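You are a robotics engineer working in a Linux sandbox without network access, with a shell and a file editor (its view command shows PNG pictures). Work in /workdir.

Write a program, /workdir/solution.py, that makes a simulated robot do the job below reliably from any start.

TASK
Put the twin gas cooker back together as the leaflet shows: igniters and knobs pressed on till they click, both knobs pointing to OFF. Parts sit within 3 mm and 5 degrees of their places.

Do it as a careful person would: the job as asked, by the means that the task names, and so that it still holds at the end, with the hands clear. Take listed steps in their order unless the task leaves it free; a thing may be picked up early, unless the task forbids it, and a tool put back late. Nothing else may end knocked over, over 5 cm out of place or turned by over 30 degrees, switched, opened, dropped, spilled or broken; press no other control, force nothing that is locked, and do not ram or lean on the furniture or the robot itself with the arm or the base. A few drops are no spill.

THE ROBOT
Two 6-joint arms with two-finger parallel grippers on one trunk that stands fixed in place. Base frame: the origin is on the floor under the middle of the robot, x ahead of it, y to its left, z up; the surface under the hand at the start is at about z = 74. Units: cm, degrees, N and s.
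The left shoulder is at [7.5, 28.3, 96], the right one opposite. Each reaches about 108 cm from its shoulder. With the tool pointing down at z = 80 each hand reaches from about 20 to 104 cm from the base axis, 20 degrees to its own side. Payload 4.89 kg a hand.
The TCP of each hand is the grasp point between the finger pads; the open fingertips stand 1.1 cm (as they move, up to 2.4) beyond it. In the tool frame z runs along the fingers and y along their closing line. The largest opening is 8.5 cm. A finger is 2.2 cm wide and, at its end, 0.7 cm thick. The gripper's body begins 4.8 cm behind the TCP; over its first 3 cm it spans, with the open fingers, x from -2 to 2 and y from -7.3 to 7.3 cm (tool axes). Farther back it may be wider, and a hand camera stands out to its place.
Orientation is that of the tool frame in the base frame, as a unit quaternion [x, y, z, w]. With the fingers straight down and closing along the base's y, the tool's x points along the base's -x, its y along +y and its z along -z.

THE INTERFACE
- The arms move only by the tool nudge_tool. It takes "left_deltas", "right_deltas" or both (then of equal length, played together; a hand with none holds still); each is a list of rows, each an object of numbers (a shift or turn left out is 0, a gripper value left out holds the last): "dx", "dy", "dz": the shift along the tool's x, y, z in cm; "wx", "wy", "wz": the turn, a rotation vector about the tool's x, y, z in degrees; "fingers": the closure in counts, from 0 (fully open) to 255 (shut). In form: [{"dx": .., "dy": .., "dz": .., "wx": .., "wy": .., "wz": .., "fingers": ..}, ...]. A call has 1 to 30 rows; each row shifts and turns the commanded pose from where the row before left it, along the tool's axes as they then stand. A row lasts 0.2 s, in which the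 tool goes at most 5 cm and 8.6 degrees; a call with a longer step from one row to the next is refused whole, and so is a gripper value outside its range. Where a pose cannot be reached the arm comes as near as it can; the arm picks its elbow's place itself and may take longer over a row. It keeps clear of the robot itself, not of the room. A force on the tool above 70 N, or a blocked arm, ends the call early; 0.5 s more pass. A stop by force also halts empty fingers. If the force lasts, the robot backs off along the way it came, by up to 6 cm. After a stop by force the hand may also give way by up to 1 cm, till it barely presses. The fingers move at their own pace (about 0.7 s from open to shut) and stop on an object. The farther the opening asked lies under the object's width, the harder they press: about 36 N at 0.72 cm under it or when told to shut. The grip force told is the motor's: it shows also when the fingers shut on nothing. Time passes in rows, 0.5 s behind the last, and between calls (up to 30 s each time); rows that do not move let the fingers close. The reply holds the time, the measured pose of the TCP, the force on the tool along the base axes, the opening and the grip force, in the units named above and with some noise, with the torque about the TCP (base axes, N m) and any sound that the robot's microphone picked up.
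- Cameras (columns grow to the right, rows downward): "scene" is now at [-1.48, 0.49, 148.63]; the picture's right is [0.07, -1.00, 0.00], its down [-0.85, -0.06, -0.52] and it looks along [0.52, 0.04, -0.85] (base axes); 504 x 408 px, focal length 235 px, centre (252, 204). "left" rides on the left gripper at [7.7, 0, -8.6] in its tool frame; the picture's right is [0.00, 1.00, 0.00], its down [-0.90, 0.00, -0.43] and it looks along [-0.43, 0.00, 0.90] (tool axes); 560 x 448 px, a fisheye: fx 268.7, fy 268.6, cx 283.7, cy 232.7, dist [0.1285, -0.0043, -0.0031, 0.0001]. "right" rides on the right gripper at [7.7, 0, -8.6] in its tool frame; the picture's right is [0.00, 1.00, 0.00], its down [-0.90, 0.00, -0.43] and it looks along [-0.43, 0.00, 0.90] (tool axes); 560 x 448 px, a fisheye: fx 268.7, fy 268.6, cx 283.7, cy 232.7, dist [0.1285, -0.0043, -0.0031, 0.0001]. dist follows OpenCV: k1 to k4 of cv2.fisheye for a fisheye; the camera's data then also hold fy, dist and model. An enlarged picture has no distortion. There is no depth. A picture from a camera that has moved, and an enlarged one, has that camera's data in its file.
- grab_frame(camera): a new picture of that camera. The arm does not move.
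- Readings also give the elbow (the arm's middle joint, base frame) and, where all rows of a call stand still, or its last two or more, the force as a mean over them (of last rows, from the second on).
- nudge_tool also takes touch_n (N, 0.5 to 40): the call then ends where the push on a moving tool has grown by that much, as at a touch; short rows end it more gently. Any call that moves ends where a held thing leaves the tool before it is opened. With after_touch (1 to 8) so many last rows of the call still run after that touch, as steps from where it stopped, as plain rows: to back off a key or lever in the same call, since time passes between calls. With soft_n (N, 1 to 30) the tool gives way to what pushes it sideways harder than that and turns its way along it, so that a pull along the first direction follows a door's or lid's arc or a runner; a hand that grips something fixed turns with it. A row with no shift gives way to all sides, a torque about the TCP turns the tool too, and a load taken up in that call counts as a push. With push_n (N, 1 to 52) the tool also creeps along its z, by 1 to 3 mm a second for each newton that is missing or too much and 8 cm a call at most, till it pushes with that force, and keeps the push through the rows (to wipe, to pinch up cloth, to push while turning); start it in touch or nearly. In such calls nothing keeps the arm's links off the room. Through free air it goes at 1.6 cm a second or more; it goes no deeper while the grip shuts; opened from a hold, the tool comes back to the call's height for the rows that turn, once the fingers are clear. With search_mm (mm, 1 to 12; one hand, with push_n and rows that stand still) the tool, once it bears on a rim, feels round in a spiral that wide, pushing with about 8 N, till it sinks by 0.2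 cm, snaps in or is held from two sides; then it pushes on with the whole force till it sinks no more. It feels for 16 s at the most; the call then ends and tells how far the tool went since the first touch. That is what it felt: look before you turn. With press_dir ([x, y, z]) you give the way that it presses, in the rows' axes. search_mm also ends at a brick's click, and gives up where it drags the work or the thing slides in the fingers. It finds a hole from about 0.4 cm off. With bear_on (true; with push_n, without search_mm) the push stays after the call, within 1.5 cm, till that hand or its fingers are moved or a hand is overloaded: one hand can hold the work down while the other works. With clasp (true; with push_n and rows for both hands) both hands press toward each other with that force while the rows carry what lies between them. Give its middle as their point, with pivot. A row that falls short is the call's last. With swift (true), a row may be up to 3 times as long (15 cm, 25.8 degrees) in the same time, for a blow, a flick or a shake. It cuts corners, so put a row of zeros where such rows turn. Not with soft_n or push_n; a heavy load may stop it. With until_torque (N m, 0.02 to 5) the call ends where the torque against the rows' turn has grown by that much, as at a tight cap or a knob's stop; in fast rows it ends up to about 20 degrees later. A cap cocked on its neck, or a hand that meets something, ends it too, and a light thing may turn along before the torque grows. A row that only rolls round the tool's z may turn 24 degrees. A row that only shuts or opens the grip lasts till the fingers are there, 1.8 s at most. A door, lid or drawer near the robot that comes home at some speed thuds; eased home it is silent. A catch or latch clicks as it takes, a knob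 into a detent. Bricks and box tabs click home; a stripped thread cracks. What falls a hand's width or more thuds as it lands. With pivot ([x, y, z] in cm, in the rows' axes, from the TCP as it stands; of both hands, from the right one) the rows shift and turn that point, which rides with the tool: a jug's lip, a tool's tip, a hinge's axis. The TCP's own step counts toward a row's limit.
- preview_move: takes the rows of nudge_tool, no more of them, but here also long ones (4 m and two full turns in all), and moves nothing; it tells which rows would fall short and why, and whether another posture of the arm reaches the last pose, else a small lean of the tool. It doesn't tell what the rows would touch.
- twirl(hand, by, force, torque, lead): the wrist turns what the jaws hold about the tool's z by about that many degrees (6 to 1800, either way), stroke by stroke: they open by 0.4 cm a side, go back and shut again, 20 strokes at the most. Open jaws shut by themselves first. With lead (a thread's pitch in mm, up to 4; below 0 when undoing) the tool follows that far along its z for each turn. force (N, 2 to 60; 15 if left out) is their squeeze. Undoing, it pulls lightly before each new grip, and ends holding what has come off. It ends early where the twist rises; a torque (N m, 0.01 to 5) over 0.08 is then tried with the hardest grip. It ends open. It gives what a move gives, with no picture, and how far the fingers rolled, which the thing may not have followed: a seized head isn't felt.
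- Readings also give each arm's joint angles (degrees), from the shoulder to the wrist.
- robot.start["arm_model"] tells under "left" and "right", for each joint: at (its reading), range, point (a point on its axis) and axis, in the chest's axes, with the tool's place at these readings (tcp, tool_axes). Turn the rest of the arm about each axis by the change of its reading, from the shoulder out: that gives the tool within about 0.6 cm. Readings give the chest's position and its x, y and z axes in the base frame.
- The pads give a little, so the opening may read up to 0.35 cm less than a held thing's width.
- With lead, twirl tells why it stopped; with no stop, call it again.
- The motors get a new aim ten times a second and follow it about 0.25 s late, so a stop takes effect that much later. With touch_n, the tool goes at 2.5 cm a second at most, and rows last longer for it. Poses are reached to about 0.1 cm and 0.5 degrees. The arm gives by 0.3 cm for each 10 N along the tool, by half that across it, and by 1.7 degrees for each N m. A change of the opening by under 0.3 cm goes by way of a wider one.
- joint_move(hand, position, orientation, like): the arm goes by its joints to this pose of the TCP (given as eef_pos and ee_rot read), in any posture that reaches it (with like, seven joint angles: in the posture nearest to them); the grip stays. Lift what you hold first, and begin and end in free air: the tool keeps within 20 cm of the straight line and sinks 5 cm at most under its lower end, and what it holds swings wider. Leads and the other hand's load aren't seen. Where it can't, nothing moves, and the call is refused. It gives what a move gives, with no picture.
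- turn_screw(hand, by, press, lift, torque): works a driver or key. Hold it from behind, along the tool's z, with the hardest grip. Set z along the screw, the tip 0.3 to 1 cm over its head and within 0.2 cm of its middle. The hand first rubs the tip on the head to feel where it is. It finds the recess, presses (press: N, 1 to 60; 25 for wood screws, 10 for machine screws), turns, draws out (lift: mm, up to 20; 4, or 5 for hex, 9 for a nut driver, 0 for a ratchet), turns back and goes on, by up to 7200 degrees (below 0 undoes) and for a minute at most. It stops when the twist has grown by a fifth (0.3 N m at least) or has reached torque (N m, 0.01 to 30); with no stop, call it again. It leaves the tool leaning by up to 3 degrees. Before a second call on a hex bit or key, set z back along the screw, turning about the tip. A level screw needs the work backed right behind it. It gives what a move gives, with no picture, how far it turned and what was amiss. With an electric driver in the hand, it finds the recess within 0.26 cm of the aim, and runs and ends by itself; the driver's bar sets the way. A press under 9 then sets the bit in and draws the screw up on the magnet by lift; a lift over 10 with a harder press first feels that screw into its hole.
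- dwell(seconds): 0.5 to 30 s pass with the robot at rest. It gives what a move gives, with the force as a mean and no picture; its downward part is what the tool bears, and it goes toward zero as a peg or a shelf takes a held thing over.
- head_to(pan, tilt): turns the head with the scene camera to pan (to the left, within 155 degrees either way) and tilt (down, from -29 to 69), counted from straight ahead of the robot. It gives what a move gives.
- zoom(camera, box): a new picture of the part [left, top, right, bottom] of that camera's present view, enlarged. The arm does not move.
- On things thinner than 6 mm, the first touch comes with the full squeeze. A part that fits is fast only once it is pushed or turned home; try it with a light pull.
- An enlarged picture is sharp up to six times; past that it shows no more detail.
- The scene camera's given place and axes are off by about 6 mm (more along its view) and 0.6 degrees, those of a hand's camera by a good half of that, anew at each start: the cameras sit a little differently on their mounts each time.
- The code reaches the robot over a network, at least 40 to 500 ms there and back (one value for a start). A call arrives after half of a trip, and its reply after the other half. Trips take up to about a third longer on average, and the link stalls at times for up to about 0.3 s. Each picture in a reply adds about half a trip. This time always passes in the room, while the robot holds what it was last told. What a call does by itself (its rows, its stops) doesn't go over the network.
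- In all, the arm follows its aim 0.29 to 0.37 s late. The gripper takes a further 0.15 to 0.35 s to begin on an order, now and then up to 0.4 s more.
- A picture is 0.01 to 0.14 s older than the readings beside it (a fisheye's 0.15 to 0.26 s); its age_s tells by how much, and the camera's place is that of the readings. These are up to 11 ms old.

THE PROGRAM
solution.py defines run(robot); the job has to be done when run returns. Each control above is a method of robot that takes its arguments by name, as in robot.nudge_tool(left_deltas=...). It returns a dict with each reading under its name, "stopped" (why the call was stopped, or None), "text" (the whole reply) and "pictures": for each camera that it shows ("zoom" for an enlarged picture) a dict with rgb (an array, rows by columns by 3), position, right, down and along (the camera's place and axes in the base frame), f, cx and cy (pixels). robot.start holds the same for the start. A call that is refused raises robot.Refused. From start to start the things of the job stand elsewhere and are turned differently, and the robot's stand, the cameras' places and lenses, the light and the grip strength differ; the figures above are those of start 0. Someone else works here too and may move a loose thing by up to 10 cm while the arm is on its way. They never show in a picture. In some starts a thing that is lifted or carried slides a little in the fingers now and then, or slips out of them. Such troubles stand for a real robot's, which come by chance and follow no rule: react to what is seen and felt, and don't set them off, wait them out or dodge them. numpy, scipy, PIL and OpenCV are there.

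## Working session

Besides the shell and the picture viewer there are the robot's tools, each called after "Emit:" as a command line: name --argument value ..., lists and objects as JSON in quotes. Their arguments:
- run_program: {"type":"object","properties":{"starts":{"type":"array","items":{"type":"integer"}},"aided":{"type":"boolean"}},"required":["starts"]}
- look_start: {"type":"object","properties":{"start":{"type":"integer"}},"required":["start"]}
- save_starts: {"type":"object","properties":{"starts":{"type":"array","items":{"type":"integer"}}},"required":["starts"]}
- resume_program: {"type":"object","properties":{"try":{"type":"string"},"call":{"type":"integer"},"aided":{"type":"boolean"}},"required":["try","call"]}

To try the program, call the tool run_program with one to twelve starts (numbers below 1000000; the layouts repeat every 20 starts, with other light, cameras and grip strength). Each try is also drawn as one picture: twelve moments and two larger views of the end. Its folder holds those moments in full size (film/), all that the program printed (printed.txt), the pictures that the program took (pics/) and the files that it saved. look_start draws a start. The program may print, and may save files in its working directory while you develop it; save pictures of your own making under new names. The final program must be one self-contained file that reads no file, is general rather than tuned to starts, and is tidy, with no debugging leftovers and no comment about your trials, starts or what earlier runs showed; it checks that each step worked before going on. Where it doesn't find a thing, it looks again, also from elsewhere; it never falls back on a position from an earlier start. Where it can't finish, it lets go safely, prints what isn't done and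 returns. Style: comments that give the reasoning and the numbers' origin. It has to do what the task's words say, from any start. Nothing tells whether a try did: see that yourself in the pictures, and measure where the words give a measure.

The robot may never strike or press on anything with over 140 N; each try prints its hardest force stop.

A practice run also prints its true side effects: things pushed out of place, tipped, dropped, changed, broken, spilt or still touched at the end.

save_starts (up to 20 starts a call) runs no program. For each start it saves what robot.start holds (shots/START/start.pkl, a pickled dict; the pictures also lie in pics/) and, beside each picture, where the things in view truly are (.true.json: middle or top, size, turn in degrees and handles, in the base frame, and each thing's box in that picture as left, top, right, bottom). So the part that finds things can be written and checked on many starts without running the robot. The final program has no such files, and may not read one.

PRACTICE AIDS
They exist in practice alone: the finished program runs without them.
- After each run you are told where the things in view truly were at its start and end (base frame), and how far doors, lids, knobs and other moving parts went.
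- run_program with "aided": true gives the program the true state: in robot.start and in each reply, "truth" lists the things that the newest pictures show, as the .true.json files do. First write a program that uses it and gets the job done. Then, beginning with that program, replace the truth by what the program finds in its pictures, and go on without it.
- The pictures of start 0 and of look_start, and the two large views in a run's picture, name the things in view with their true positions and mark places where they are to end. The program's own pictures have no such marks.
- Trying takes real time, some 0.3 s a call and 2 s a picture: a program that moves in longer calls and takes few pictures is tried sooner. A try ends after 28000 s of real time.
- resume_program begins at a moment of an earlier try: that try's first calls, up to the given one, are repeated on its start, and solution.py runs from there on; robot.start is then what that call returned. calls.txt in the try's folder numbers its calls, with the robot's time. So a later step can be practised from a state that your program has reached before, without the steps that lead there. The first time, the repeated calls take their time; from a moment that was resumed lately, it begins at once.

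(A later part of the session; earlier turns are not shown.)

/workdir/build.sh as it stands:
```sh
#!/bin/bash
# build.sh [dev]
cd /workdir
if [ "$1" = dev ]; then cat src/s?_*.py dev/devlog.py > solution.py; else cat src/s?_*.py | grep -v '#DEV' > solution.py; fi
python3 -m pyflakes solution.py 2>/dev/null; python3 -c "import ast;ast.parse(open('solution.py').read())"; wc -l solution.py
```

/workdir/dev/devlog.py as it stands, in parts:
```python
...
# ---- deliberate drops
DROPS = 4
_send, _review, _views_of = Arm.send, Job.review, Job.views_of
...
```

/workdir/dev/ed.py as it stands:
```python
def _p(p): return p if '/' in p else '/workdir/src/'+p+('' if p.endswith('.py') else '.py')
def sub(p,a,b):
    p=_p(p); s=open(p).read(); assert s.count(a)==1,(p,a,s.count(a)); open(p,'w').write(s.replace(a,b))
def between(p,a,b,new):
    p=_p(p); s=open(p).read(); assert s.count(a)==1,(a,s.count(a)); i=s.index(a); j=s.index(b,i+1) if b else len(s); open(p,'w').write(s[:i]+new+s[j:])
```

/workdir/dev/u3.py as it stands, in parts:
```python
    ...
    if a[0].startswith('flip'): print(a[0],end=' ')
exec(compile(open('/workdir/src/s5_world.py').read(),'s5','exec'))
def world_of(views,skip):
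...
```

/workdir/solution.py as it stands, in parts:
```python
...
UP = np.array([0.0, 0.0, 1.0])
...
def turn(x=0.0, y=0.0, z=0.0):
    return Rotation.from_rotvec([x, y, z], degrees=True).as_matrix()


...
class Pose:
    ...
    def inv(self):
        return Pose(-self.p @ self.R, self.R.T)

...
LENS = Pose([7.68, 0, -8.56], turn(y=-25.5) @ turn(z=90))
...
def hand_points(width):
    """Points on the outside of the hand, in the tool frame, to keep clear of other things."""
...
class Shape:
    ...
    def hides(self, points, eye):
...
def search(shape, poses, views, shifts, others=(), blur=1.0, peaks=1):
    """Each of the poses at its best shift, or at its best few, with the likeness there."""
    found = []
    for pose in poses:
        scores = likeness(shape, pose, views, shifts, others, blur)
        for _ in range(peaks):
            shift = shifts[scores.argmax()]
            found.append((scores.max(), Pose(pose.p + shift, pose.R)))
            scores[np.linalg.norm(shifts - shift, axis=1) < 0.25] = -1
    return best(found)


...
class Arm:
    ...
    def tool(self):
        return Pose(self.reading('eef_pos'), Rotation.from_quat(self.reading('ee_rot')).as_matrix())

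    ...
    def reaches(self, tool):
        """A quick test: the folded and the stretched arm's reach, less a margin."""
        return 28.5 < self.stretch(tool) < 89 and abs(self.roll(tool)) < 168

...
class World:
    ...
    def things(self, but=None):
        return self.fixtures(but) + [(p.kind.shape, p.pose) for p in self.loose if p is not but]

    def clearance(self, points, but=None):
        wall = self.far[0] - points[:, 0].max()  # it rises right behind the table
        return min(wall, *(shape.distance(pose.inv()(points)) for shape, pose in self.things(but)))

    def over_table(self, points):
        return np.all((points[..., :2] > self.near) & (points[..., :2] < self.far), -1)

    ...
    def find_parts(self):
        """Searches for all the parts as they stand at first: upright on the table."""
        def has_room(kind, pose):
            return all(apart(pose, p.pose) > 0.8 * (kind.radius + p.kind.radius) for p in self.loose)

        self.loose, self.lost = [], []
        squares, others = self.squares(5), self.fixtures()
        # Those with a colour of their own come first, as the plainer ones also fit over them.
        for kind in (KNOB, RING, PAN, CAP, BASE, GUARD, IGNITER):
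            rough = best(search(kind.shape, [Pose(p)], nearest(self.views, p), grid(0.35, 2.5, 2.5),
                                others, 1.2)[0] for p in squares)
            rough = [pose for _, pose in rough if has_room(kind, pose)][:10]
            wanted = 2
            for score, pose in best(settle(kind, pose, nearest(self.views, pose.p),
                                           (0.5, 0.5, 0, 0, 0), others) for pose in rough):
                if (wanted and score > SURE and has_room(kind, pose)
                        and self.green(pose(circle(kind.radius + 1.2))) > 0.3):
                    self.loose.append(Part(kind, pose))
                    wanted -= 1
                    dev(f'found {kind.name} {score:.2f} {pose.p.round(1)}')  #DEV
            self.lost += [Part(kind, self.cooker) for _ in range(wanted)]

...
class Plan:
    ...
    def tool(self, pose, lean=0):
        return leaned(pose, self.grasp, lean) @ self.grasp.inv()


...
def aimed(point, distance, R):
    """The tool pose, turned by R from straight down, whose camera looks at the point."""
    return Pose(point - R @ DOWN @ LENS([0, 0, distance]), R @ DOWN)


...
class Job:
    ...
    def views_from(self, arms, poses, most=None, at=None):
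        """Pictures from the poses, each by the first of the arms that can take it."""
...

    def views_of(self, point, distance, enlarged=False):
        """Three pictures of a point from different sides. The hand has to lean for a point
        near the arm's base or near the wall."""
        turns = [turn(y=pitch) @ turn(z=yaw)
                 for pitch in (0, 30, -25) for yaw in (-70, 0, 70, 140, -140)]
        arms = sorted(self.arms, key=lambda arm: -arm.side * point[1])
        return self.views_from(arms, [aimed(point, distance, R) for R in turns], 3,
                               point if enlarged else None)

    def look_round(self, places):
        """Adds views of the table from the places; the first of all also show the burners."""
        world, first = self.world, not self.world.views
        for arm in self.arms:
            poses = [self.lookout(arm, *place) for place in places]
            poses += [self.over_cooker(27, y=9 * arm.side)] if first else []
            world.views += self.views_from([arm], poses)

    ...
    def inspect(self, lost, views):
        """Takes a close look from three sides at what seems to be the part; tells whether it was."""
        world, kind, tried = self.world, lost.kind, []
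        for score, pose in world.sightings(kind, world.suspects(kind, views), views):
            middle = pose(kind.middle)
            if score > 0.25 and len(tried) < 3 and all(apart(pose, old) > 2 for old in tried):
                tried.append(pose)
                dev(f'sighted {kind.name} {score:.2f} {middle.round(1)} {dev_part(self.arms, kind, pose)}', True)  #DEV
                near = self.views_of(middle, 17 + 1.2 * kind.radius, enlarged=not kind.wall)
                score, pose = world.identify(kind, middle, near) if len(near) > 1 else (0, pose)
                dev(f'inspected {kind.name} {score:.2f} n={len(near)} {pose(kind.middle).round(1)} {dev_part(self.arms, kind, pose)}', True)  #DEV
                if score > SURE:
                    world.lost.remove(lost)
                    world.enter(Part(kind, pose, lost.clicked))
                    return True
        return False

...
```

View /workdir/pics/m1.png

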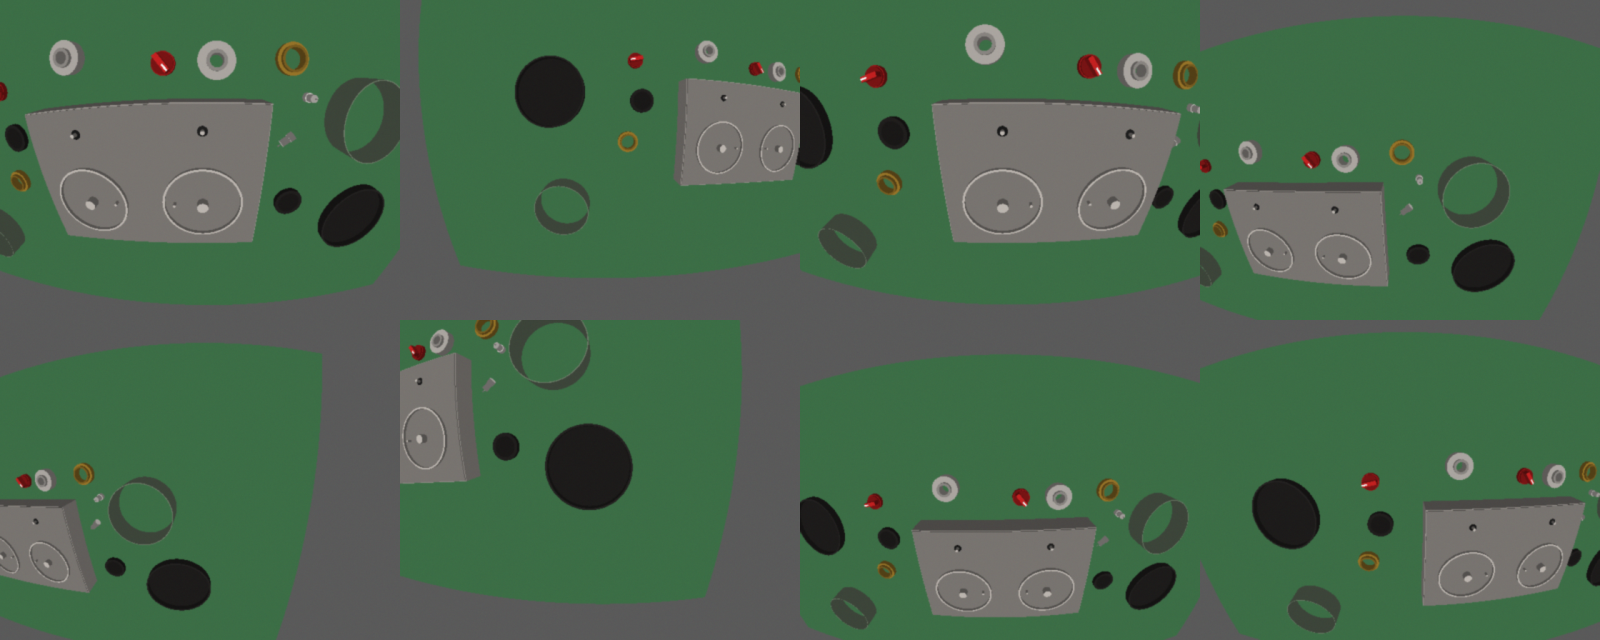

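```bash
cd /workdir/dev; python3 - <<'E'
from ed import *
between('s6_job','    def views_of(self','    def look_round(','''    def views_of(self, point, distance, enlarged=False):
        """Three pictures of a point from different sides, each from as near as there is room. The
        hand has to lean for a point near the arm's base or near the wall."""
        world, poses = self.world, []
        for pitch, yaw in product((0, 30, -25), (-70, 0, 70, 140, -140)):
            line = [aimed(point, distance + more, turn(y=pitch) @ turn(z=yaw)) for more in (0, 4, 8)]
            if world.in_sight(point + 0.5 * UP, line[0](LENS.p)):
                poses += list(filter(world.has_room, line))[:1]
        arms = sorted(self.arms, key=lambda arm: -arm.side * point[1])
        return self.views_from(arms, poses, 3, point if enlarged else None)

''')
sub('s6_job','''        for pose in poses:
            if len(views) == most or self.world.clearance(pose(hand_points(8.5))) < 3:
                continue
            for arm in [arm for arm in arms if arm.reaches(pose)]:
''','''        for pose in filter(self.world.has_room, poses):
            for arm in [arm for arm in arms if arm.reaches(pose) and len(views) != most]:
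''')
sub('s5_world','''    def over_table(self''','''    def has_room(self, tool):
        """For the open hand, with a margin for what may lie about unknown."""
        return self.clearance(tool(hand_points(8.5))) > 3

    def in_sight(self, point, eye):
        return not any(shape.hides(pose.inv()([point]), pose.inv()(eye))[0]
                       for shape, pose in self.things())

    def over_table(self''')
sub('s5_world',"        def has_room(kind, pose):","        def vacant(kind, pose):")
sub('s5_world',"if has_room(kind, pose)][:10]","if vacant(kind, pose)][:10]")
sub('s5_world',"and has_room(kind, pose)\n","and vacant(kind, pose)\n")
sub('s6_job',"self.views_of(middle, 17 + 1.2 * kind.radius,","self.views_of(middle, 18 + kind.radius,")
E
cd ..; ./build.sh dev; sed -i 's/^DROPS = 4/DROPS = 0/' solution.py; cd dev;  timeout 570 python3 -u mock.py 3 lyingigniter 2>&1 | tail -20
```

```text
1739 solution.py
grip [22, 22]
   [event] lyingigniter
stop ['move', 'travel'] the held thing left the tool
Looking again: the spark igniter slipped out of the fingers.
sighted spark igniter 0.47 [52.8 29.7 74.9] err [-0.04 -0.04  0.13] tilt 83.6/89 z [74.8]
inspected spark igniter 0.69 n=3 [52.8 29.8 74.7] err [-0.02  0.02 -0.01] tilt 90.3/89 z [74.8]
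RESTAND spark igniter left tilt 90->47 tool 7->48 to [72. 35. 75.]
   [let go at tilt 47]
Looking again: the spark igniter has been tipped toward its foot.
sighted spark igniter 0.76 [73.1 35.  75.4] err [ 0.03  0.07 -0.12] tilt 6.5/0 z [74.0]
inspected spark igniter 0.84 n=3 [73.1 34.9 75.5] err [-0.01  0.   -0.  ] tilt 0.0/0 z [74.0]
COOKER MOVED 0.24
The cooker is together.
calls 253 sim 456 real 149 left events []
WRONG gas knob [-11.51   9.06   0.21] 0.35382540829880277
```

```bash
cd /workdir; ./build.sh dev
```

```text
1739 solution.py
```

Emit:
run_program --starts '[504,505,507,508,514,521]' --aided true

```text
start 504: the program ran to its end; ended at 650 s after 227 calls; force stops 0; side effects: none; picture: runs/021_start504/film.png
truly, at the start (base frame, cm): cooker body middle [62.5, 15.0, 77.2], turned -90.0 degrees; burner base middle [66.3, 41.8, 75.2], turned -56.0 degrees; flame ring middle [76.0, 41.4, 74.8], turned -176.0 degrees; burner cap middle [43.6, 27.4, 74.6], turned 49.0 degrees; wind guard middle [45.2, 57.5, 76.6], turned -97.0 degrees; crepe pan middle [68.6, 60.3, 75.2], turned 152.0 degrees; burner base middle [59.8, -7.8, 75.2], turned -93.0 degrees; flame ring middle [52.3, -11.6, 74.8], turned 24.0 degrees; burner cap middle [43.2, 2.2, 74.6], turned 154.0 degrees; wind guard middle [74.8, -20.7, 76.6], turned -121.0 degrees; crepe pan middle [51.2, -32.8, 75.2], turned -72.0 degrees; spark igniter middle [51.2, -19.6, 75.5], turned 144.0 degrees; gas knob middle [39.9, 19.7, 75.3], turned 168.0 degrees; spark igniter middle [43.5, 39.5, 75.5], turned -131.0 degrees; gas knob middle [45.4, -6.8, 75.3], turned -2.0 degrees; leaflet middle [87.9, 15.0, 87.3], turned -90.0 degrees
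truly, at the end (base frame, cm): cooker body middle [62.5, 15.0, 77.2], turned -90.0 degrees; burner base middle [66.3, 41.8, 75.2], turned -56.0 degrees; flame ring middle [76.0, 41.4, 74.8], turned -176.0 degrees; burner cap middle [43.6, 27.4, 74.6], turned 49.0 degrees; wind guard middle [45.2, 57.5, 76.6], turned -97.0 degrees; crepe pan middle [68.6, 60.3, 75.2], turned 152.0 degrees; burner base middle [63.7, -39.7, 75.2], turned 177.0 degrees; flame ring middle [52.3, -11.6, 74.8], turned 24.0 degrees; burner cap middle [43.2, 2.2, 74.6], turned 154.0 degrees; wind guard middle [74.8, -20.7, 76.6], turned -121.0 degrees; crepe pan middle [51.2, -32.8, 75.2], turned -72.0 degrees; spark igniter middle [64.3, -12.9, 75.5], turned -76.0 degrees; gas knob middle [39.9, 19.7, 75.3], turned 168.0 degrees; spark igniter middle [43.5, 39.5, 75.5], turned -131.0 degrees; gas knob middle [45.4, -6.8, 75.3], turned -2.0 degrees; bottle plate middle [52.5, -79.0, 75.7], turned -94.0 degrees
grip [16.6, 17.3]
DROP spark igniter row 4
Looking again: the spark igniter slipped out of the fingers.
sighted spark igniter 0.44 [ 55.1 -15.2  75.1] err [-0.65  0.85  0.37] tilt 86.4/96 z [73.6, 75.7]
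inspected spark igniter 0.65 n=3 [ 55.7 -16.   74.7] err [-0.02  0.04  0.  ] tilt 97.6/96 z [73.6, 75.7]
RESTAND spark igniter right tilt 98->0 tool 53->45 to [ 63. -15.  74.]
DROP spark igniter row 6
Looking again: the spark igniter slipped out of the fingers.
sighted spark igniter 0.50 [65.4 -5.8 74.5] err [-0.02  0.05 -0.21] tilt 97.1/96 z [73.6, 75.7]
inspected spark igniter 0.60 n=3 [65.3 -5.8 74.7] err [-0.06  0.08  0.04] tilt 97.7/96 z [73.6, 75.7]
RESTAND burner base right tilt 0->0 tool 0->0 to [ 64. -40.  74.]
Looking again: no hand can take the spark igniter.
sighted spark igniter 0.42 [ 64.4 -40.3  76.8] err [ -1.   -34.35   2.08] tilt 110.1/96 z [73.6, 75.7]
inspected spark igniter 0.19 n=3 [ 63.4 -39.8  76.9] err [ -1.97 -33.89   2.17] tilt 102.0/96 z [73.6, 75.7]
sighted spark igniter 0.40 [65.8 -5.7 74.6] err [ 0.38  0.21 -0.1 ] tilt 98.2/96 z [73.6, 75.7]
inspected spark igniter 0.63 n=3 [65.3 -5.8 74.7] err [-0.05  0.05 -0.  ] tilt 95.9/96 z [73.6, 75.7]
RESTAND spark igniter right tilt 96->22 tool 27->48 to [ 64. -13.  74.]
Looking again: the spark igniter has been tipped toward its foot.
sighted spark igniter 0.72 [ 64.3 -12.9  75.6] err [-0.02  0.01  0.07] tilt 0.0/0 z [74.0, 77.1]
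inspected spark igniter 0.83 n=3 [ 64.3 -12.9  75.6] err [ 0.04 -0.02  0.07] tilt 0.0/0 z [74.0, 77.1]
Not done: the right spark igniter, the left spark igniter, the right burner base, the left burner base, the right flame ring, the left flame ring, the right burner cap, the left burner cap, the right wind guard, the left wind guard, the right crepe pan, the left crepe pan, the right gas knob, the left gas knob.

start 505: the program ran to its end; ended at 1306 s after 558 calls; force stops 0; side effects: none; picture: runs/021_start505/film.png
truly, at the start (base frame, cm): cooker body middle [62.5, -5.0, 77.2], turned -90.0 degrees; burner base middle [43.4, -4.9, 75.2], turned 128.0 degrees; flame ring middle [61.2, 18.2, 74.8], turned -108.0 degrees; burner cap middle [72.3, 22.7, 74.6], turned 91.0 degrees; wind guard middle [48.6, 34.6, 76.6], turned -95.0 degrees; crepe pan middle [76.5, 35.3, 75.2], turned 178.0 degrees; burner base middle [42.5, -30.2, 75.2], turned -45.0 degrees; flame ring middle [70.1, -31.8, 74.8], turned -167.0 degrees; burner cap middle [50.9, -28.7, 74.6], turned -95.0 degrees; wind guard middle [83.1, -48.0, 76.6], turned -78.0 degrees; crepe pan middle [49.6, -46.0, 75.2], turned -18.0 degrees; spark igniter middle [53.9, 23.1, 75.5], turned 92.0 degrees; gas knob middle [42.8, 6.6, 75.3], turned 11.0 degrees; spark igniter middle [44.1, 11.4, 75.5], turned 128.0 degrees; gas knob middle [62.9, -31.7, 75.3], turned -168.0 degrees; leaflet middle [87.9, -5.0, 87.3], turned -90.0 degrees
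truly, at the end (base frame, cm): cooker body middle [62.5, -5.0, 77.2], turned -90.0 degrees; burner base middle [64.5, 4.0, 80.2], turned 153.0 degrees; wind guard middle [64.5, 4.1, 81.6], turned -120.0 degrees; crepe pan middle [64.5, 4.1, 84.7], turned 148.0 degrees; wind guard middle [64.5, -14.1, 81.6], turned -61.0 degrees; crepe pan middle [64.6, -14.2, 84.7], turned 53.0 degrees; gas knob middle [53.2, 4.0, 80.5], turned -90.0 degrees; gas knob middle [53.2, -14.0, 80.5], turned -90.0 degrees
grip [30.6, 30.5]
DROP burner cap row 3
Looking again: the burner cap slipped out of the fingers.
sighted burner cap 0.94 [ 53.9 -25.9  74.5] err [ 0.05 -0.   -0.06] tilt 0.0/0 z [74.0, 75.1]
inspected burner cap 0.97 n=3 [ 53.9 -25.9  74.5] err [ 0.01  0.02 -0.06] tilt 0.0/0 z [74.0, 75.1]
Looking again: the wind guard slipped out of the fingers.
sighted wind guard 0.92 [48.9 34.6 76.6] err [-0.   -0.09 -0.03] tilt 0.0/0 z [74.0, 79.2]
inspected wind guard 0.94 n=3 [48.9 34.7 76.6] err [-0.   -0.05 -0.03] tilt 0.0/0 z [74.0, 79.2]
NOT SEATED wind guard [-0.15  0.19  0.  ] 0.0 -15.0 clicked False
DROP crepe pan row 6
Looking again: the crepe pan slipped out of the fingers.
sighted crepe pan 0.60 [ 42.4 -58.7  75.2] err [0.71 0.69 0.02] tilt 0.0/0 z [74.0, 76.5]
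inspected crepe pan 0.30 n=3 [ 43.8 -59.1  82.1] err [2.06 0.34 6.88] tilt 89.3/0 z [74.0, 76.5]
sighted crepe pan 0.53 [ 38.6 -57.8  82.2] err [-3.06  1.57  7.03] tilt 93.7/0 z [74.0, 76.5]
inspected crepe pan 0.51 n=3 [ 36.5 -55.9  82.1] err [-5.24  3.49  6.89] tilt 90.6/0 z [74.0, 76.5]
RESTAND crepe pan right tilt 91->22 tool 36->48 to [ 42. -48.  76.]
Looking again: the crepe pan is not where it was seen.
sighted crepe pan 0.57 [ 42.9 -55.8  81.8] err [1.21 3.55 6.6 ] tilt 91.1/0 z [74.0, 76.5]
inspected crepe pan 0.56 n=3 [ 42.1 -58.8  75.1] err [ 0.4   0.59 -0.07] tilt 2.4/0 z [74.0, 76.5]
DROP gas knob row 6
Looking again: the gas knob slipped out of the fingers.
sighted gas knob 0.33 [ 61.9 -30.6  75.2] err [ 0.94 -0.06 -0.11] tilt 104.9/0 yaw -77 z [74.0, 76.6]
inspected gas knob 0.94 n=3 [ 61.  -30.4  75.3] err [-0.04  0.06 -0.03] tilt 0.0/0 yaw 2 z [74.0, 76.6]
The cooker is together.

start 507: the program ran to its end; ended at 534 s after 214 calls; force stops 0; side effects: gg spark1 on the floor; picture: runs/021_start507/film.png
truly, at the start (base frame, cm): cooker body middle [47.2, 9.9, 77.2], turned -90.0 degrees; burner base middle [43.8, 33.1, 75.2], turned 4.0 degrees; flame ring middle [27.6, 34.3, 74.8], turned -24.0 degrees; burner cap middle [52.8, 33.6, 74.6], turned 103.0 degrees; wind guard middle [35.5, 50.9, 76.6], turned -68.0 degrees; crepe pan middle [56.7, 52.1, 75.2], turned 12.0 degrees; burner base middle [56.0, -14.5, 75.2], turned -63.0 degrees; flame ring middle [26.3, -16.5, 74.8], turned 157.0 degrees; burner cap middle [37.3, -17.8, 74.6], turned -74.0 degrees; wind guard middle [57.6, -29.9, 76.6], turned 25.0 degrees; crepe pan middle [36.5, -34.2, 75.2], turned 174.0 degrees; spark igniter middle [44.7, 39.5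, 75.5], turned -24.0 degrees; gas knob middle [30.0, 10.5, 75.3], turned -96.0 degrees; spark igniter middle [30.4, 19.8, 75.5], turned 135.0 degrees; gas knob middle [27.6, -9.6, 75.3], turned -5.0 degrees; leaflet middle [72.0, 12.7, 87.3], turned -90.0 degrees
truly, at the end (base frame, cm): cooker body middle [47.2, 9.9, 77.2], turned -90.0 degrees; burner base middle [43.8, 33.1, 75.2], turned 4.0 degrees; flame ring middle [27.6, 34.3, 74.8], turned -24.0 degrees; burner cap middle [52.8, 33.6, 74.6], turned 103.0 degrees; wind guard middle [35.5, 50.9, 76.6], turned -68.0 degrees; crepe pan middle [56.7, 52.1, 75.2], turned 12.0 degrees; burner base middle [56.0, -14.5, 75.2], turned -63.0 degrees; flame ring middle [26.3, -16.5, 74.8], turned 157.0 degrees; burner cap middle [37.3, -17.8, 74.6], turned -74.0 degrees; wind guard middle [57.6, -29.9, 76.6], turned 25.0 degrees; crepe pan middle [36.5, -34.2, 75.2], turned 174.0 degrees; spark igniter middle [44.7, 39.5, 75.5], turned -24.0 degrees; gas knob middle [30.0, 10.5, 75.3], turned -96.0 degrees; gas knob middle [27.6, -9.6, 75.3], turned -5.0 degrees; water pan middle [52.0, -84.5, 78.2], turned -87.0 degrees
grip [34.4, 26.8]
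DROP spark igniter row 4
Looking again: the spark igniter slipped out of the fingers.
sighted spark igniter 0.36 [20.1  7.8 75.2] err [-12.01  -9.34   0.48] tilt 105.2/97 z [73.4, 75.9]
inspected spark igniter 0.12 n=3 [18.7  9.4 74.9] err [-13.38  -7.65   0.15] tilt 106.7/97 z [73.4, 75.9]
sighted spark igniter 0.34 [33.  17.2 76. ] err [0.93 0.05 1.27] tilt 172.8/97 z [73.4, 75.9]
inspected spark igniter 0.51 n=3 [32.2 17.1 74.7] err [0.07 0.03 0.02] tilt 97.1/97 z [73.4, 75.9]
RESTAND spark igniter right tilt 97->47 tool 5->48 to [22. -7. 75.]
Looking again: the spark igniter has been tipped toward its foot.
sighted spark igniter 0.40 [20.1  7.9 75. ] err [-24.6  -31.6   -0.47] tilt 105.6/0 z [74.0, 77.1]
inspected spark igniter 0.19 n=3 [18.9 10.  74.6] err [-25.78 -29.48  -0.95] tilt 100.5/0 z [74.0, 77.1]
sighted spark igniter 0.28 [ 57.  -51.7  75. ] err [ 35.93 -33.89  74.32] tilt 105.1/96 z [-0.4, 1.7]
inspected spark igniter 0.15 n=3 [ 56.3 -51.5  75.5] err [ 11.63 -91.03   0.05] tilt 0.0/0 z [74.0, 77.1]
sighted spark igniter 0.54 [ 39.5 -26.7  76.7] err [ -5.19 -66.16   1.15] tilt 92.0/0 z [74.0, 77.1]
inspected spark igniter 0.18 n=3 [ 39.1 -27.1  77. ] err [ -5.62 -66.61   1.48] tilt 108.1/0 z [74.0, 77.1]
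sighted spark igniter 0.48 [ 32.2 -40.4  76.9] err [-12.46 -79.91   1.43] tilt 114.4/0 z [74.0, 77.1]
inspected spark igniter 0.23 n=3 [ 31.2 -40.2  77. ] err [-13.55 -79.7    1.54] tilt 77.0/0 z [74.0, 77.1]
sighted spark igniter 0.47 [59.2 59.3 76.8] err [14.53 19.81  1.31] tilt 105.0/0 z [74.0, 77.1]
inspected spark igniter 0.17 n=3 [60.5 57.7 76.6] err [15.82 18.19  1.13] tilt 117.0/0 z [74.0, 77.1]
STILL LOST [('spark igniter', {(44.7, 39.5, 75.5, 0)})]
Stopping: dev stop.
Not done: the right spark igniter, the left spark igniter, the right burner base, the left burner base, the right flame ring, the left flame ring, the right burner cap, the left burner cap, the right wind guard, the left wind guard, the right crepe pan, the left crepe pan, the right gas knob, the left gas knob.

start 508: the program ran to its end; ended at 1485 s after 646 calls; force stops 0; side effects: none; picture: runs/021_start508/film.png
truly, at the start (base frame, cm): cooker body middle [51.8, 11.7, 77.2], turned -87.0 degrees; burner base middle [27.5, 39.3, 75.2], turned 81.0 degrees; flame ring middle [37.0, 36.8, 74.8], turned 179.0 degrees; burner cap middle [51.4, 36.0, 74.6], turned -64.0 degrees; wind guard middle [36.6, 59.9, 76.6], turned 109.0 degrees; crepe pan middle [57.7, 52.2, 75.2], turned -167.0 degrees; burner base middle [54.1, -13.2, 75.2], turned 155.0 degrees; flame ring middle [62.0, -16.6, 74.8], turned -104.0 degrees; burner cap middle [38.3, -12.5, 74.6], turned 146.0 degrees; wind guard middle [71.9, -36.1, 76.6], turned -48.0 degrees; crepe pan middle [42.3, -33.5, 75.2], turned 67.0 degrees; spark igniter middle [44.0, 37.1, 75.5], turned 42.0 degrees; gas knob middle [32.5, 10.3, 75.3], turned 100.0 degrees; spark igniter middle [45.1, -12.5, 75.5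], turned 87.0 degrees; gas knob middle [32.0, 27.9, 75.3], turned -99.0 degrees; leaflet middle [77.1, 10.4, 87.3], turned -89.0 degrees
truly, at the end (base frame, cm): cooker body middle [51.8, 11.7, 77.2], turned -87.0 degrees; wind guard middle [53.2, 20.7, 81.6], turned 54.0 degrees; crepe pan middle [53.2, 20.7, 84.7], turned 154.0 degrees; wind guard middle [54.3, 2.8, 81.6], turned -15.0 degrees; crepe pan middle [54.4, 2.8, 84.7], turned 98.0 degrees; gas knob middle [43.0, 2.2, 80.5], turned -87.0 degrees; gas knob middle [42.0, 20.2, 80.5], turned -87.0 degrees; bottle plate middle [42.5, -84.0, 75.7], turned -94.0 degrees
grip [31.9, 28.8]
DROP spark igniter row 5
Looking again: the spark igniter slipped out of the fingers.
LEFT wind guard
sighted wind guard 0.89 [ 71.9 -36.1  76.6] err [ 0.03  0.02 -0.01] tilt 0.0/0 z [74.0, 79.2]
inspected wind guard 0.91 n=3 [ 71.9 -36.1  76.6] err [-0.01  0.03 -0.01] tilt 0.0/0 z [74.0, 79.2]
sighted spark igniter 0.43 [87.5 72.5 74.3] err [43.47 35.36 -1.22] tilt 105.8/0 z [74.0, 77.1]
inspected spark igniter 0.19 n=3 [85.6 72.5 74.6] err [41.59 35.37 -0.93] tilt 94.2/0 z [74.0, 77.1]
sighted spark igniter 0.36 [51.7 -8.1 75.1] err [ 1.96 -2.93 -4.61] tilt 142.7/96 z [78.6, 80.7]
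inspected spark igniter 0.26 n=3 [50.2 -6.1 80.2] err [ 0.52 -0.86  0.54] tilt 170.1/96 z [78.6, 80.7]
sighted spark igniter 0.28 [49.3 -6.1 79.5] err [-0.44 -0.9  -0.24] tilt 107.1/96 z [78.6, 80.7]
inspected spark igniter 0.57 n=3 [49.6 -5.2 79.6] err [-0.06 -0.03 -0.06] tilt 98.4/96 z [78.6, 80.7]
RESTAND spark igniter left tilt 98->22 tool 28->48 to [ 45. -18.  74.]
Looking again: the spark igniter has been tipped toward its foot.
sighted spark igniter 0.68 [ 44.6 -18.4  75.5] err [0.03 0.06 0.04] tilt 0.0/0 z [74.0, 77.1]
inspected spark igniter 0.87 n=3 [ 44.6 -18.4  75.5] err [0.03 0.05 0.04] tilt 0.0/0 z [74.0, 77.1]
DROP spark igniter row 11
Looking again: the spark igniter slipped out of the fingers.
sighted spark igniter 0.46 [53.3  5.3 80.3] err [ 0.13  0.08 -0.16] tilt 0.0/0 z [79.0, 82.1]
inspected spark igniter 0.67 n=3 [53.2  5.3 80.5] err [0.   0.06 0.02] tilt 0.6/0 z [79.0, 82.1]
DROP burner base row 6
Looking again: the burner base slipped out of the fingers.
sighted burner base 0.61 [54.2 -2.7 80.8] err [ 0.    0.03 -0.01] tilt 0.0/0 z [79.6, 82.1]
inspected burner base 0.84 n=3 [54.2 -2.7 80.8] err [ 0.02 -0.   -0.01] tilt 0.0/0 z [79.6, 82.1]
RESTAND burner base left tilt 0->0 tool 25->25 to [47. 67. 74.]
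Looking again: the burner base is not where it was seen.
sighted burner base 0.81 [31.6 45.8 75.2] err [ 0.05  0.02 -0.01] tilt 0.0/0 z [74.0, 76.4]
inspected burner base 1.01 n=3 [31.6 45.9 75.2] err [ 0.02  0.06 -0.01] tilt 0.0/0 z [74.0, 76.4]
RESTAND burner base left tilt 0->0 tool 25->25 to [44. 46. 74.]
DROP gas knob row 3
Looking again: the gas knob slipped out of the fingers.
sighted gas knob 0.86 [36.3 24.2 75.2] err [ 0.    0.05 -0.07] tilt 1.1/0 yaw -3 z [74.0, 76.6]
inspected gas knob 0.90 n=3 [36.3 24.1 75.3] err [ 0.02  0.05 -0.01] tilt 0.0/0 yaw -2 z [74.0, 76.6]
The cooker is together.

start 514: the program ran to its end; ended at 1325 s after 577 calls; force stops 0; side effects: none; picture: runs/021_start514/film.png
truly, at the start (base frame, cm): cooker body middle [47.7, 4.7, 77.2], turned -90.0 degrees; burner base middle [22.4, 9.4, 75.2], turned 9.0 degrees; flame ring middle [27.5, 27.7, 74.8], turned 68.0 degrees; burner cap middle [42.5, 31.0, 74.6], turned 41.0 degrees; wind guard middle [29.1, 47.9, 76.6], turned 155.0 degrees; crepe pan middle [53.0, 46.7, 75.2], turned -4.0 degrees; burner base middle [55.2, -25.8, 75.2], turned 143.0 degrees; flame ring middle [34.9, -23.4, 74.8], turned 145.0 degrees; burner cap middle [45.7, -26.6, 74.6], turned -158.0 degrees; wind guard middle [54.8, -43.6, 76.6], turned -49.0 degrees; crepe pan middle [28.8, -40.2, 75.2], turned -108.0 degrees; spark igniter middle [25.6, -0.3, 75.5], turned 161.0 degrees; gas knob middle [25.6, 19.5, 75.3], turned -94.0 degrees; spark igniter middle [33.8, -16.6, 75.5], turned -18.0 degrees; gas knob middle [30.3, 7.9, 75.3], turned -78.0 degrees; leaflet middle [72.8, 6.2, 87.3], turned -89.0 degrees
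truly, at the end (base frame, cm): cooker body middle [47.7, 4.7, 77.2], turned -90.0 degrees; wind guard middle [49.7, 13.6, 81.6], turned 84.0 degrees; crepe pan middle [49.7, 13.7, 84.7], turned -64.0 degrees; wind guard middle [49.8, -4.3, 81.6], turned 4.0 degrees; crepe pan middle [49.8, -4.2, 84.7], turned -3.0 degrees; gas knob middle [38.4, 13.7, 80.5], turned -90.0 degrees; gas knob middle [38.4, -4.3, 80.5], turned -90.0 degrees
grip [26.9, 26.3]
DROP burner base row 5
Looking again: the burner base slipped out of the fingers.
sighted burner base 0.80 [ 50.4 -20.9  75.2] err [-0.01  0.05 -0.  ] tilt 0.0/0 z [74.0, 76.4]
inspected burner base 0.99 n=3 [ 50.4 -20.9  75.2] err [-0.03  0.01 -0.  ] tilt 0.0/0 z [74.0, 76.4]
RESTAND flame ring left tilt 0->0 tool 25->25 to [43. 60. 74.]
DROP wind guard row 16
Looking again: the wind guard slipped out of the fingers.
sighted wind guard 0.84 [ 50.9 -22.8  76.6] err [ 0.06 -0.18 -0.  ] tilt 0.0/0 z [74.0, 79.2]
inspected wind guard 0.93 n=3 [ 50.8 -22.6  76.6] err [-0.03 -0.01 -0.  ] tilt 0.0/0 z [74.0, 79.2]
Looking again: the wind guard is not where it was seen.
sighted wind guard 0.77 [36.1 51.4 76.6] err [ 0.03 -0.03 -0.  ] tilt 0.0/0 z [74.0, 79.2]
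inspected wind guard 0.94 n=3 [36.1 51.4 76.6] err [-0.02 -0.   -0.  ] tilt 0.0/0 z [74.0, 79.2]
DROP wind guard row 11
Looking again: the wind guard slipped out of the fingers.
sighted wind guard 0.81 [40.3 38.3 76.6] err [ 0.04  0.12 -0.  ] tilt 0.0/0 z [74.0, 79.2]
inspected wind guard 0.91 n=3 [40.3 38.2 76.6] err [-0.02  0.03 -0.  ] tilt 0.0/0 z [74.0, 79.2]
RESTAND crepe pan right tilt 0->0 tool 0->0 to [ 49. -44.  74.]
DROP gas knob row 2
Looking again: the gas knob slipped out of the fingers.
sighted gas knob 0.90 [29.5 17.5 75.3] err [-0.06  0.02 -0.  ] tilt 0.0/0 yaw -2 z [74.0, 76.6]
inspected gas knob 0.93 n=3 [29.6 17.5 75.3] err [-0.04  0.04 -0.  ] tilt 0.0/0 yaw 1 z [74.0, 76.6]
The cooker is together.

start 521: the program ran to its end; ended at 1013 s after 454 calls; force stops 0; side effects: none; picture: runs/021_start521/film.png
truly, at the start (base frame, cm): cooker body middle [50.7, 11.4, 77.2], turned -93.0 degrees; burner base middle [36.2, 37.2, 75.2], turned 73.0 degrees; flame ring middle [48.5, 38.4, 74.8], turned -153.0 degrees; burner cap middle [63.2, 38.8, 74.6], turned 123.0 degrees; wind guard middle [38.4, 56.4, 76.6], turned -47.0 degrees; crepe pan middle [58.4, 52.9, 75.2], turned -84.0 degrees; burner base middle [63.9, -17.7, 75.2], turned -116.0 degrees; flame ring middle [54.6, -18.3, 74.8], turned 100.0 degrees; burner cap middle [45.4, -12.8, 74.6], turned 43.0 degrees; wind guard middle [66.1, -31.3, 76.6], turned -8.0 degrees; crepe pan middle [38.7, -36.7, 75.2], turned 5.0 degrees; spark igniter middle [38.3, -19.2, 75.5], turned 58.0 degrees; gas knob middle [31.8, -6.0, 75.3], turned -1.0 degrees; spark igniter middle [30.9, 23.4, 75.5], turned 27.0 degrees; gas knob middle [32.6, 3.8, 75.3], turned 10.0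 degrees; leaflet middle [77.9, 10.0, 87.3], turned -90.0 degrees
truly, at the end (base frame, cm): cooker body middle [50.7, 11.4, 77.2], turned -93.0 degrees; wind guard middle [53.3, 20.3, 81.6], turned -108.0 degrees; crepe pan middle [53.3, 20.3, 84.7], turned -119.0 degrees; burner base middle [52.3, 2.3, 80.2], turned -138.0 degrees; wind guard middle [52.3, 2.3, 81.6], turned 37.0 degrees; crepe pan middle [52.3, 2.4, 84.7], turned 76.0 degrees; gas knob middle [41.0, 2.9, 80.5], turned -93.0 degrees; gas knob middle [41.9, 20.9, 80.5], turned -92.0 degrees; bottle plate middle [42.5, -84.0, 75.7], turned -94.0 degrees
grip [18.2, 18.0]
DROP spark igniter row 10
Looking again: the spark igniter slipped out of the fingers.
sighted spark igniter 0.54 [49.7  1.3 80.3] err [ 0.22 -0.04 -0.16] tilt 0.0/0 z [79.0, 82.1]
inspected spark igniter 0.72 n=3 [49.6  1.3 80.5] err [0.05 0.   0.03] tilt 0.6/0 z [79.0, 82.1]
DROP flame ring row 6
Looking again: the flame ring slipped out of the fingers.
sighted flame ring 0.67 [52.2 -6.  79.7] err [-0.1   0.08 -0.33] tilt 180.0/13 z [78.5, 81.5]
inspected flame ring 0.87 n=3 [52.3 -6.1 80. ] err [-0.02  0.01 -0.  ] tilt 11.9/13 z [78.5, 81.5]
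DROP burner cap row 8
Looking again: the burner cap slipped out of the fingers.
sighted burner cap 0.92 [52.4  2.4 82.5] err [ 0.04 -0.01 -0.03] tilt 0.0/0 z [81.9, 83.0]
inspected burner cap 1.00 n=3 [52.4  2.4 82.5] err [ 0.02 -0.03 -0.03] tilt 0.0/0 z [81.9, 83.0]
DROP burner cap row 10
Looking again: the burner cap slipped out of the fingers.
sighted burner cap 0.76 [53.8 29.3 79.5] err [ 0.03  0.14 -0.06] tilt 2.0/0 z [79.0, 80.2]
inspected burner cap 0.87 n=3 [53.8 29.2 79.6] err [-0.02 -0.    0.05] tilt 1.0/0 z [79.0, 80.2]
The cooker is together.
```

```bash
cd /workdir; grep -h "^table\|review took" runs/021*/log.txt | cut -c1-100 | tr '\n' ';'; echo; grep -c "heard: pop" runs/021*/log.txt; grep -h "^pressed\|^touch\|^grasp spark\|^== spark" runs/021*/log.txt | grep -A3 "== spark" | grep -v "^--" | cut -c1-130 | head -60; grep -h "^check wind" runs/021*/log.txt runs/020*/log.txt | awk '{print $4}' | sort | head -12 | tr '\n' ' '; grep -B8 "LEFT wind" runs/021_start508/log.txt runs/020_start502/log.txt | grep wind
```

```text
table [ 35. -46.] [100.  76.] leaflet [78.9 15.  74. ];review took 33 s;review took 37 s;review took 57 s;review took 50 s;table [ 35. -67.] [100.  57.] leaflet [78.9 -5.  74. ];review took 111 s;review took 443 s;review took 113 s;review took 101 s;review took 72 s;review took 6 s;table [ 20. -52.] [85. 71.] leaflet [63.6 12.4 74. ];review took 35 s;review took 301 s;table [ 25. -52.] [90. 72.] leaflet [68.9  9.7 74. ];review took 549 s;review took 40 s;review took 35 s;review took 43 s;review took 45 s;review took 79 s;review took 4 s;table [ 20. -57.] [85. 66.] leaflet [64.1  5.5 74. ];review took 39 s;review took 152 s;review took 179 s;review took 117 s;review took 74 s;review took 5 s;table [ 25. -52.] [90. 72.] leaflet [70.3 10.3 74.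 ];review took 30 s;review took 92 s;review took 92 s;review took 91 s;review took 4 s;
runs/021_start504/log.txt:0
runs/021_start505/log.txt:0
runs/021_start507/log.txt:0
runs/021_start508/log.txt:0
runs/021_start514/log.txt:0
runs/021_start521/log.txt:0
== spark igniter -1 right yaws 15 30 lean 0
== spark igniter -1 right yaws 15 30 lean 0
== spark igniter -1 right yaws 30 15 lean 0
grasp spark igniter 0.60 change [ 0.   -0.01 -0.02] [ 0.   0.4 -0. ] err [-0.03  0.05 -0.03] tilt 0.5/0 z [83.1, 86.2]
touch gap 0.66
pressed gap -0.00 clicked True
== spark igniter 1 left yaws -30 -30 lean 0
grasp spark igniter 0.53 change [ 0.01 -0.03 -0.01] [-0.   0.2 -0. ] err [ 0.08  0.01 -0.07] tilt 0.2/1 z [82.9, 86.1]
touch gap -0.03
pressed gap -0.03 clicked True
== spark igniter -1 left yaws -0 -30 lean 0
== spark igniter -1 left yaws -45 -27 lean 0
== spark igniter -1 left yaws -45 -27 lean 0
== spark igniter -1 left yaws -45 -27 lean 0
grasp spark igniter 0.66 change [0.01 0.07 0.01] [ 0.1  0.1 -0. ] err [ 0.08 -0.03 -0.02] tilt 0.2/1 z [82.9, 86.0]
touch gap 0.40
pressed gap -0.05 clicked True
== spark igniter 1 left yaws 15 -12 lean 0
grasp spark igniter 0.67 change [ 0.   -0.06  0.  ] [-0.   0.2 -0. ] err [ 0.04  0.06 -0.05] tilt 0.2/2 z [82.9, 86.1]
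touch gap 0.67
pressed gap -0.01 clicked True
== spark igniter -1 left yaws -105 -30 lean 0
grasp spark igniter 0.63 change [-0.    0.09 -0.03] [0.  0.2 0. ] err [ 0.02 -0.02 -0.04] tilt 0.1/1 z [82.9, 86.1]
touch gap -0.00
pressed gap -0.00 clicked True
== spark igniter 1 left yaws -45 -15 lean 0
grasp spark igniter 0.54 change [ 0.01 -0.    0.  ] [-0.   0.2  0. ] err [-0.01 -0.03 -0.  ] tilt 0.3/0 z [82.8, 85.9]
touch gap 0.70
pressed gap 0.00 clicked True
== spark igniter -1 left yaws -45 -18 lean 0
== spark igniter -1 left yaws 15 -18 lean 0
grasp spark igniter 0.57 change [ 0.01 -0.02 -0.07] [-0.   0.3 -0. ] err [ 0.01 -0.05 -0.05] tilt 0.4/1 z [83.0, 86.1]
touch gap -0.03
pressed gap -0.04 clicked True
== spark igniter 1 left yaws -15 -18 lean 0
grasp spark igniter 0.53 change [0.   0.06 0.02] [0. 0. 0.] err [ 0.02 -0.01 -0.01] tilt 0.3/1 z [82.9, 86.1]
touch gap 0.70
pressed gap 0.02 clicked True
0.80 0.81 0.81 0.81 0.81 0.81 0.82 0.82 0.82 0.83 0.83 0.83 runs/021_start508/log.txt-check wind guard 0.85 [0.05 0.06 0.  ] 0.0
runs/021_start508/log.txt-check wind guard 0.82 [ 0.41 -0.36  0.  ] 0.0
runs/021_start508/log.txt:LEFT wind guard
runs/020_start502/log.txt-check wind guard 0.86 [-0.05  0.03  0.  ] 0.0
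runs/020_start502/log.txt-check wind guard 0.84 [-0.15  0.45  0.  ] 0.0
runs/020_start502/log.txt:LEFT wind guard
```

```bash
cd /workdir; grep -n -A14 "RESTAND spark" runs/021_start507/log.txt | cut -c1-190 | head -24; grep -n "^==\|RESTAND\|SETBACK" runs/021_start504/log.txt | cut -c1-120
```

```text
119:RESTAND spark igniter right tilt 97->47 tool 5->48 to [22. -7. 75.]
120-    travel/move r t 242.5 [30.91, 16.61, 82.28] y1 t4.7 F [-0.1, -0.6, 0.3] T [0.01, -0.01, -0.02] w 2.87   
121-    pic 030_approach_
122-close spark igniter 0.55 moved 0.12 err [-0.05  0.05  0.15] tilt 97.1/97 z [73.4, 75.9]
123-    grip/move r t 244.3 [30.85, 16.81, 79.32] y1 t4.6 F [0.8, -0.4, -0.7] T [0.04, -0.03, 0.04] w 2.87   
124-    grip/move r t 246.9 [30.97, 16.93, 76.92] y1 t4.6 F [0.5, 0.8, -0.2] T [-0.01, 0.02, 0.01] w 2.87 {'touch_n': 5}  
125-    grip/set_fingers r t 248.4 [30.96, 16.93, 76.92] y1 t4.9 F [0.1, -0.1, -0.3] T [0.01, -0.01, 0.03] w 1.33   
126-    lift/move r t 250.1 [31.04, 16.94, 78.94] y1 t4.9 F [0.5, 0.2, 1.0] T [0.01, -0.03, -0.01] w 1.33   
127-    travel/move r t 256.0 [21.57, -7.06, 80.61] y60 t47.8 F [0.3, -0.1, -0.1] T [-0.01, 0.02, 0.01] w 1.33   
128-    lower/move r t 257.3 [21.56, -7.06, 79.05] y60 t47.8 F [0.2, 0.4, -0.4] T [-0.03, 0.0, -0.02] w 1.33   
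129-    lower/move r t 259.3 [21.56, -6.99, 77.93] y60 t47.9 F [-0.5, 0.5, 1.1] T [-0.03, -0.02, -0.01] w 1.33 {'touch_n': 3} stopped in row 7 (right hand): the force on the tool changed by 
130-    set_down/release r t 260.7 [21.56, -6.99, 77.93] y60 t47.9 F [-0.1, 0.1, 0.6] T [0.03, 0.01, 0.0] w 1.33 {'soft_n': 1}  
131-    let_go/set_fingers r t 262.2 [21.56, -6.99, 77.93] y60 t47.8 F [-0.6, 0.0, 0.5] T [0.01, -0.01, -0.01] w 2.21   ['heard: thud']
132-    release/move r t 263.8 [23.56, -3.58, 81.52] y60 t47.8 F [-0.2, 0.0, 0.3] T [0.03, 0.02, -0.05] w 2.21   
133-SETBACK the spark igniter has been tipped toward its foot
59:== spark igniter -1 right yaws 15 30 lean 0
70:SETBACK the spark igniter slipped out of the fingers
107:RESTAND spark igniter right tilt 98->0 tool 53->45 to [ 63. -15.  74.]
125:== spark igniter -1 right yaws 15 30 lean 0
136:SETBACK the spark igniter slipped out of the fingers
173:RESTAND burner base right tilt 0->0 tool 0->0 to [ 64. -40.  74.]
189:SETBACK no hand can take the spark igniter
233:RESTAND spark igniter right tilt 96->22 tool 27->48 to [ 64. -13.  74.]
247:SETBACK the spark igniter has been tipped toward its foot
```

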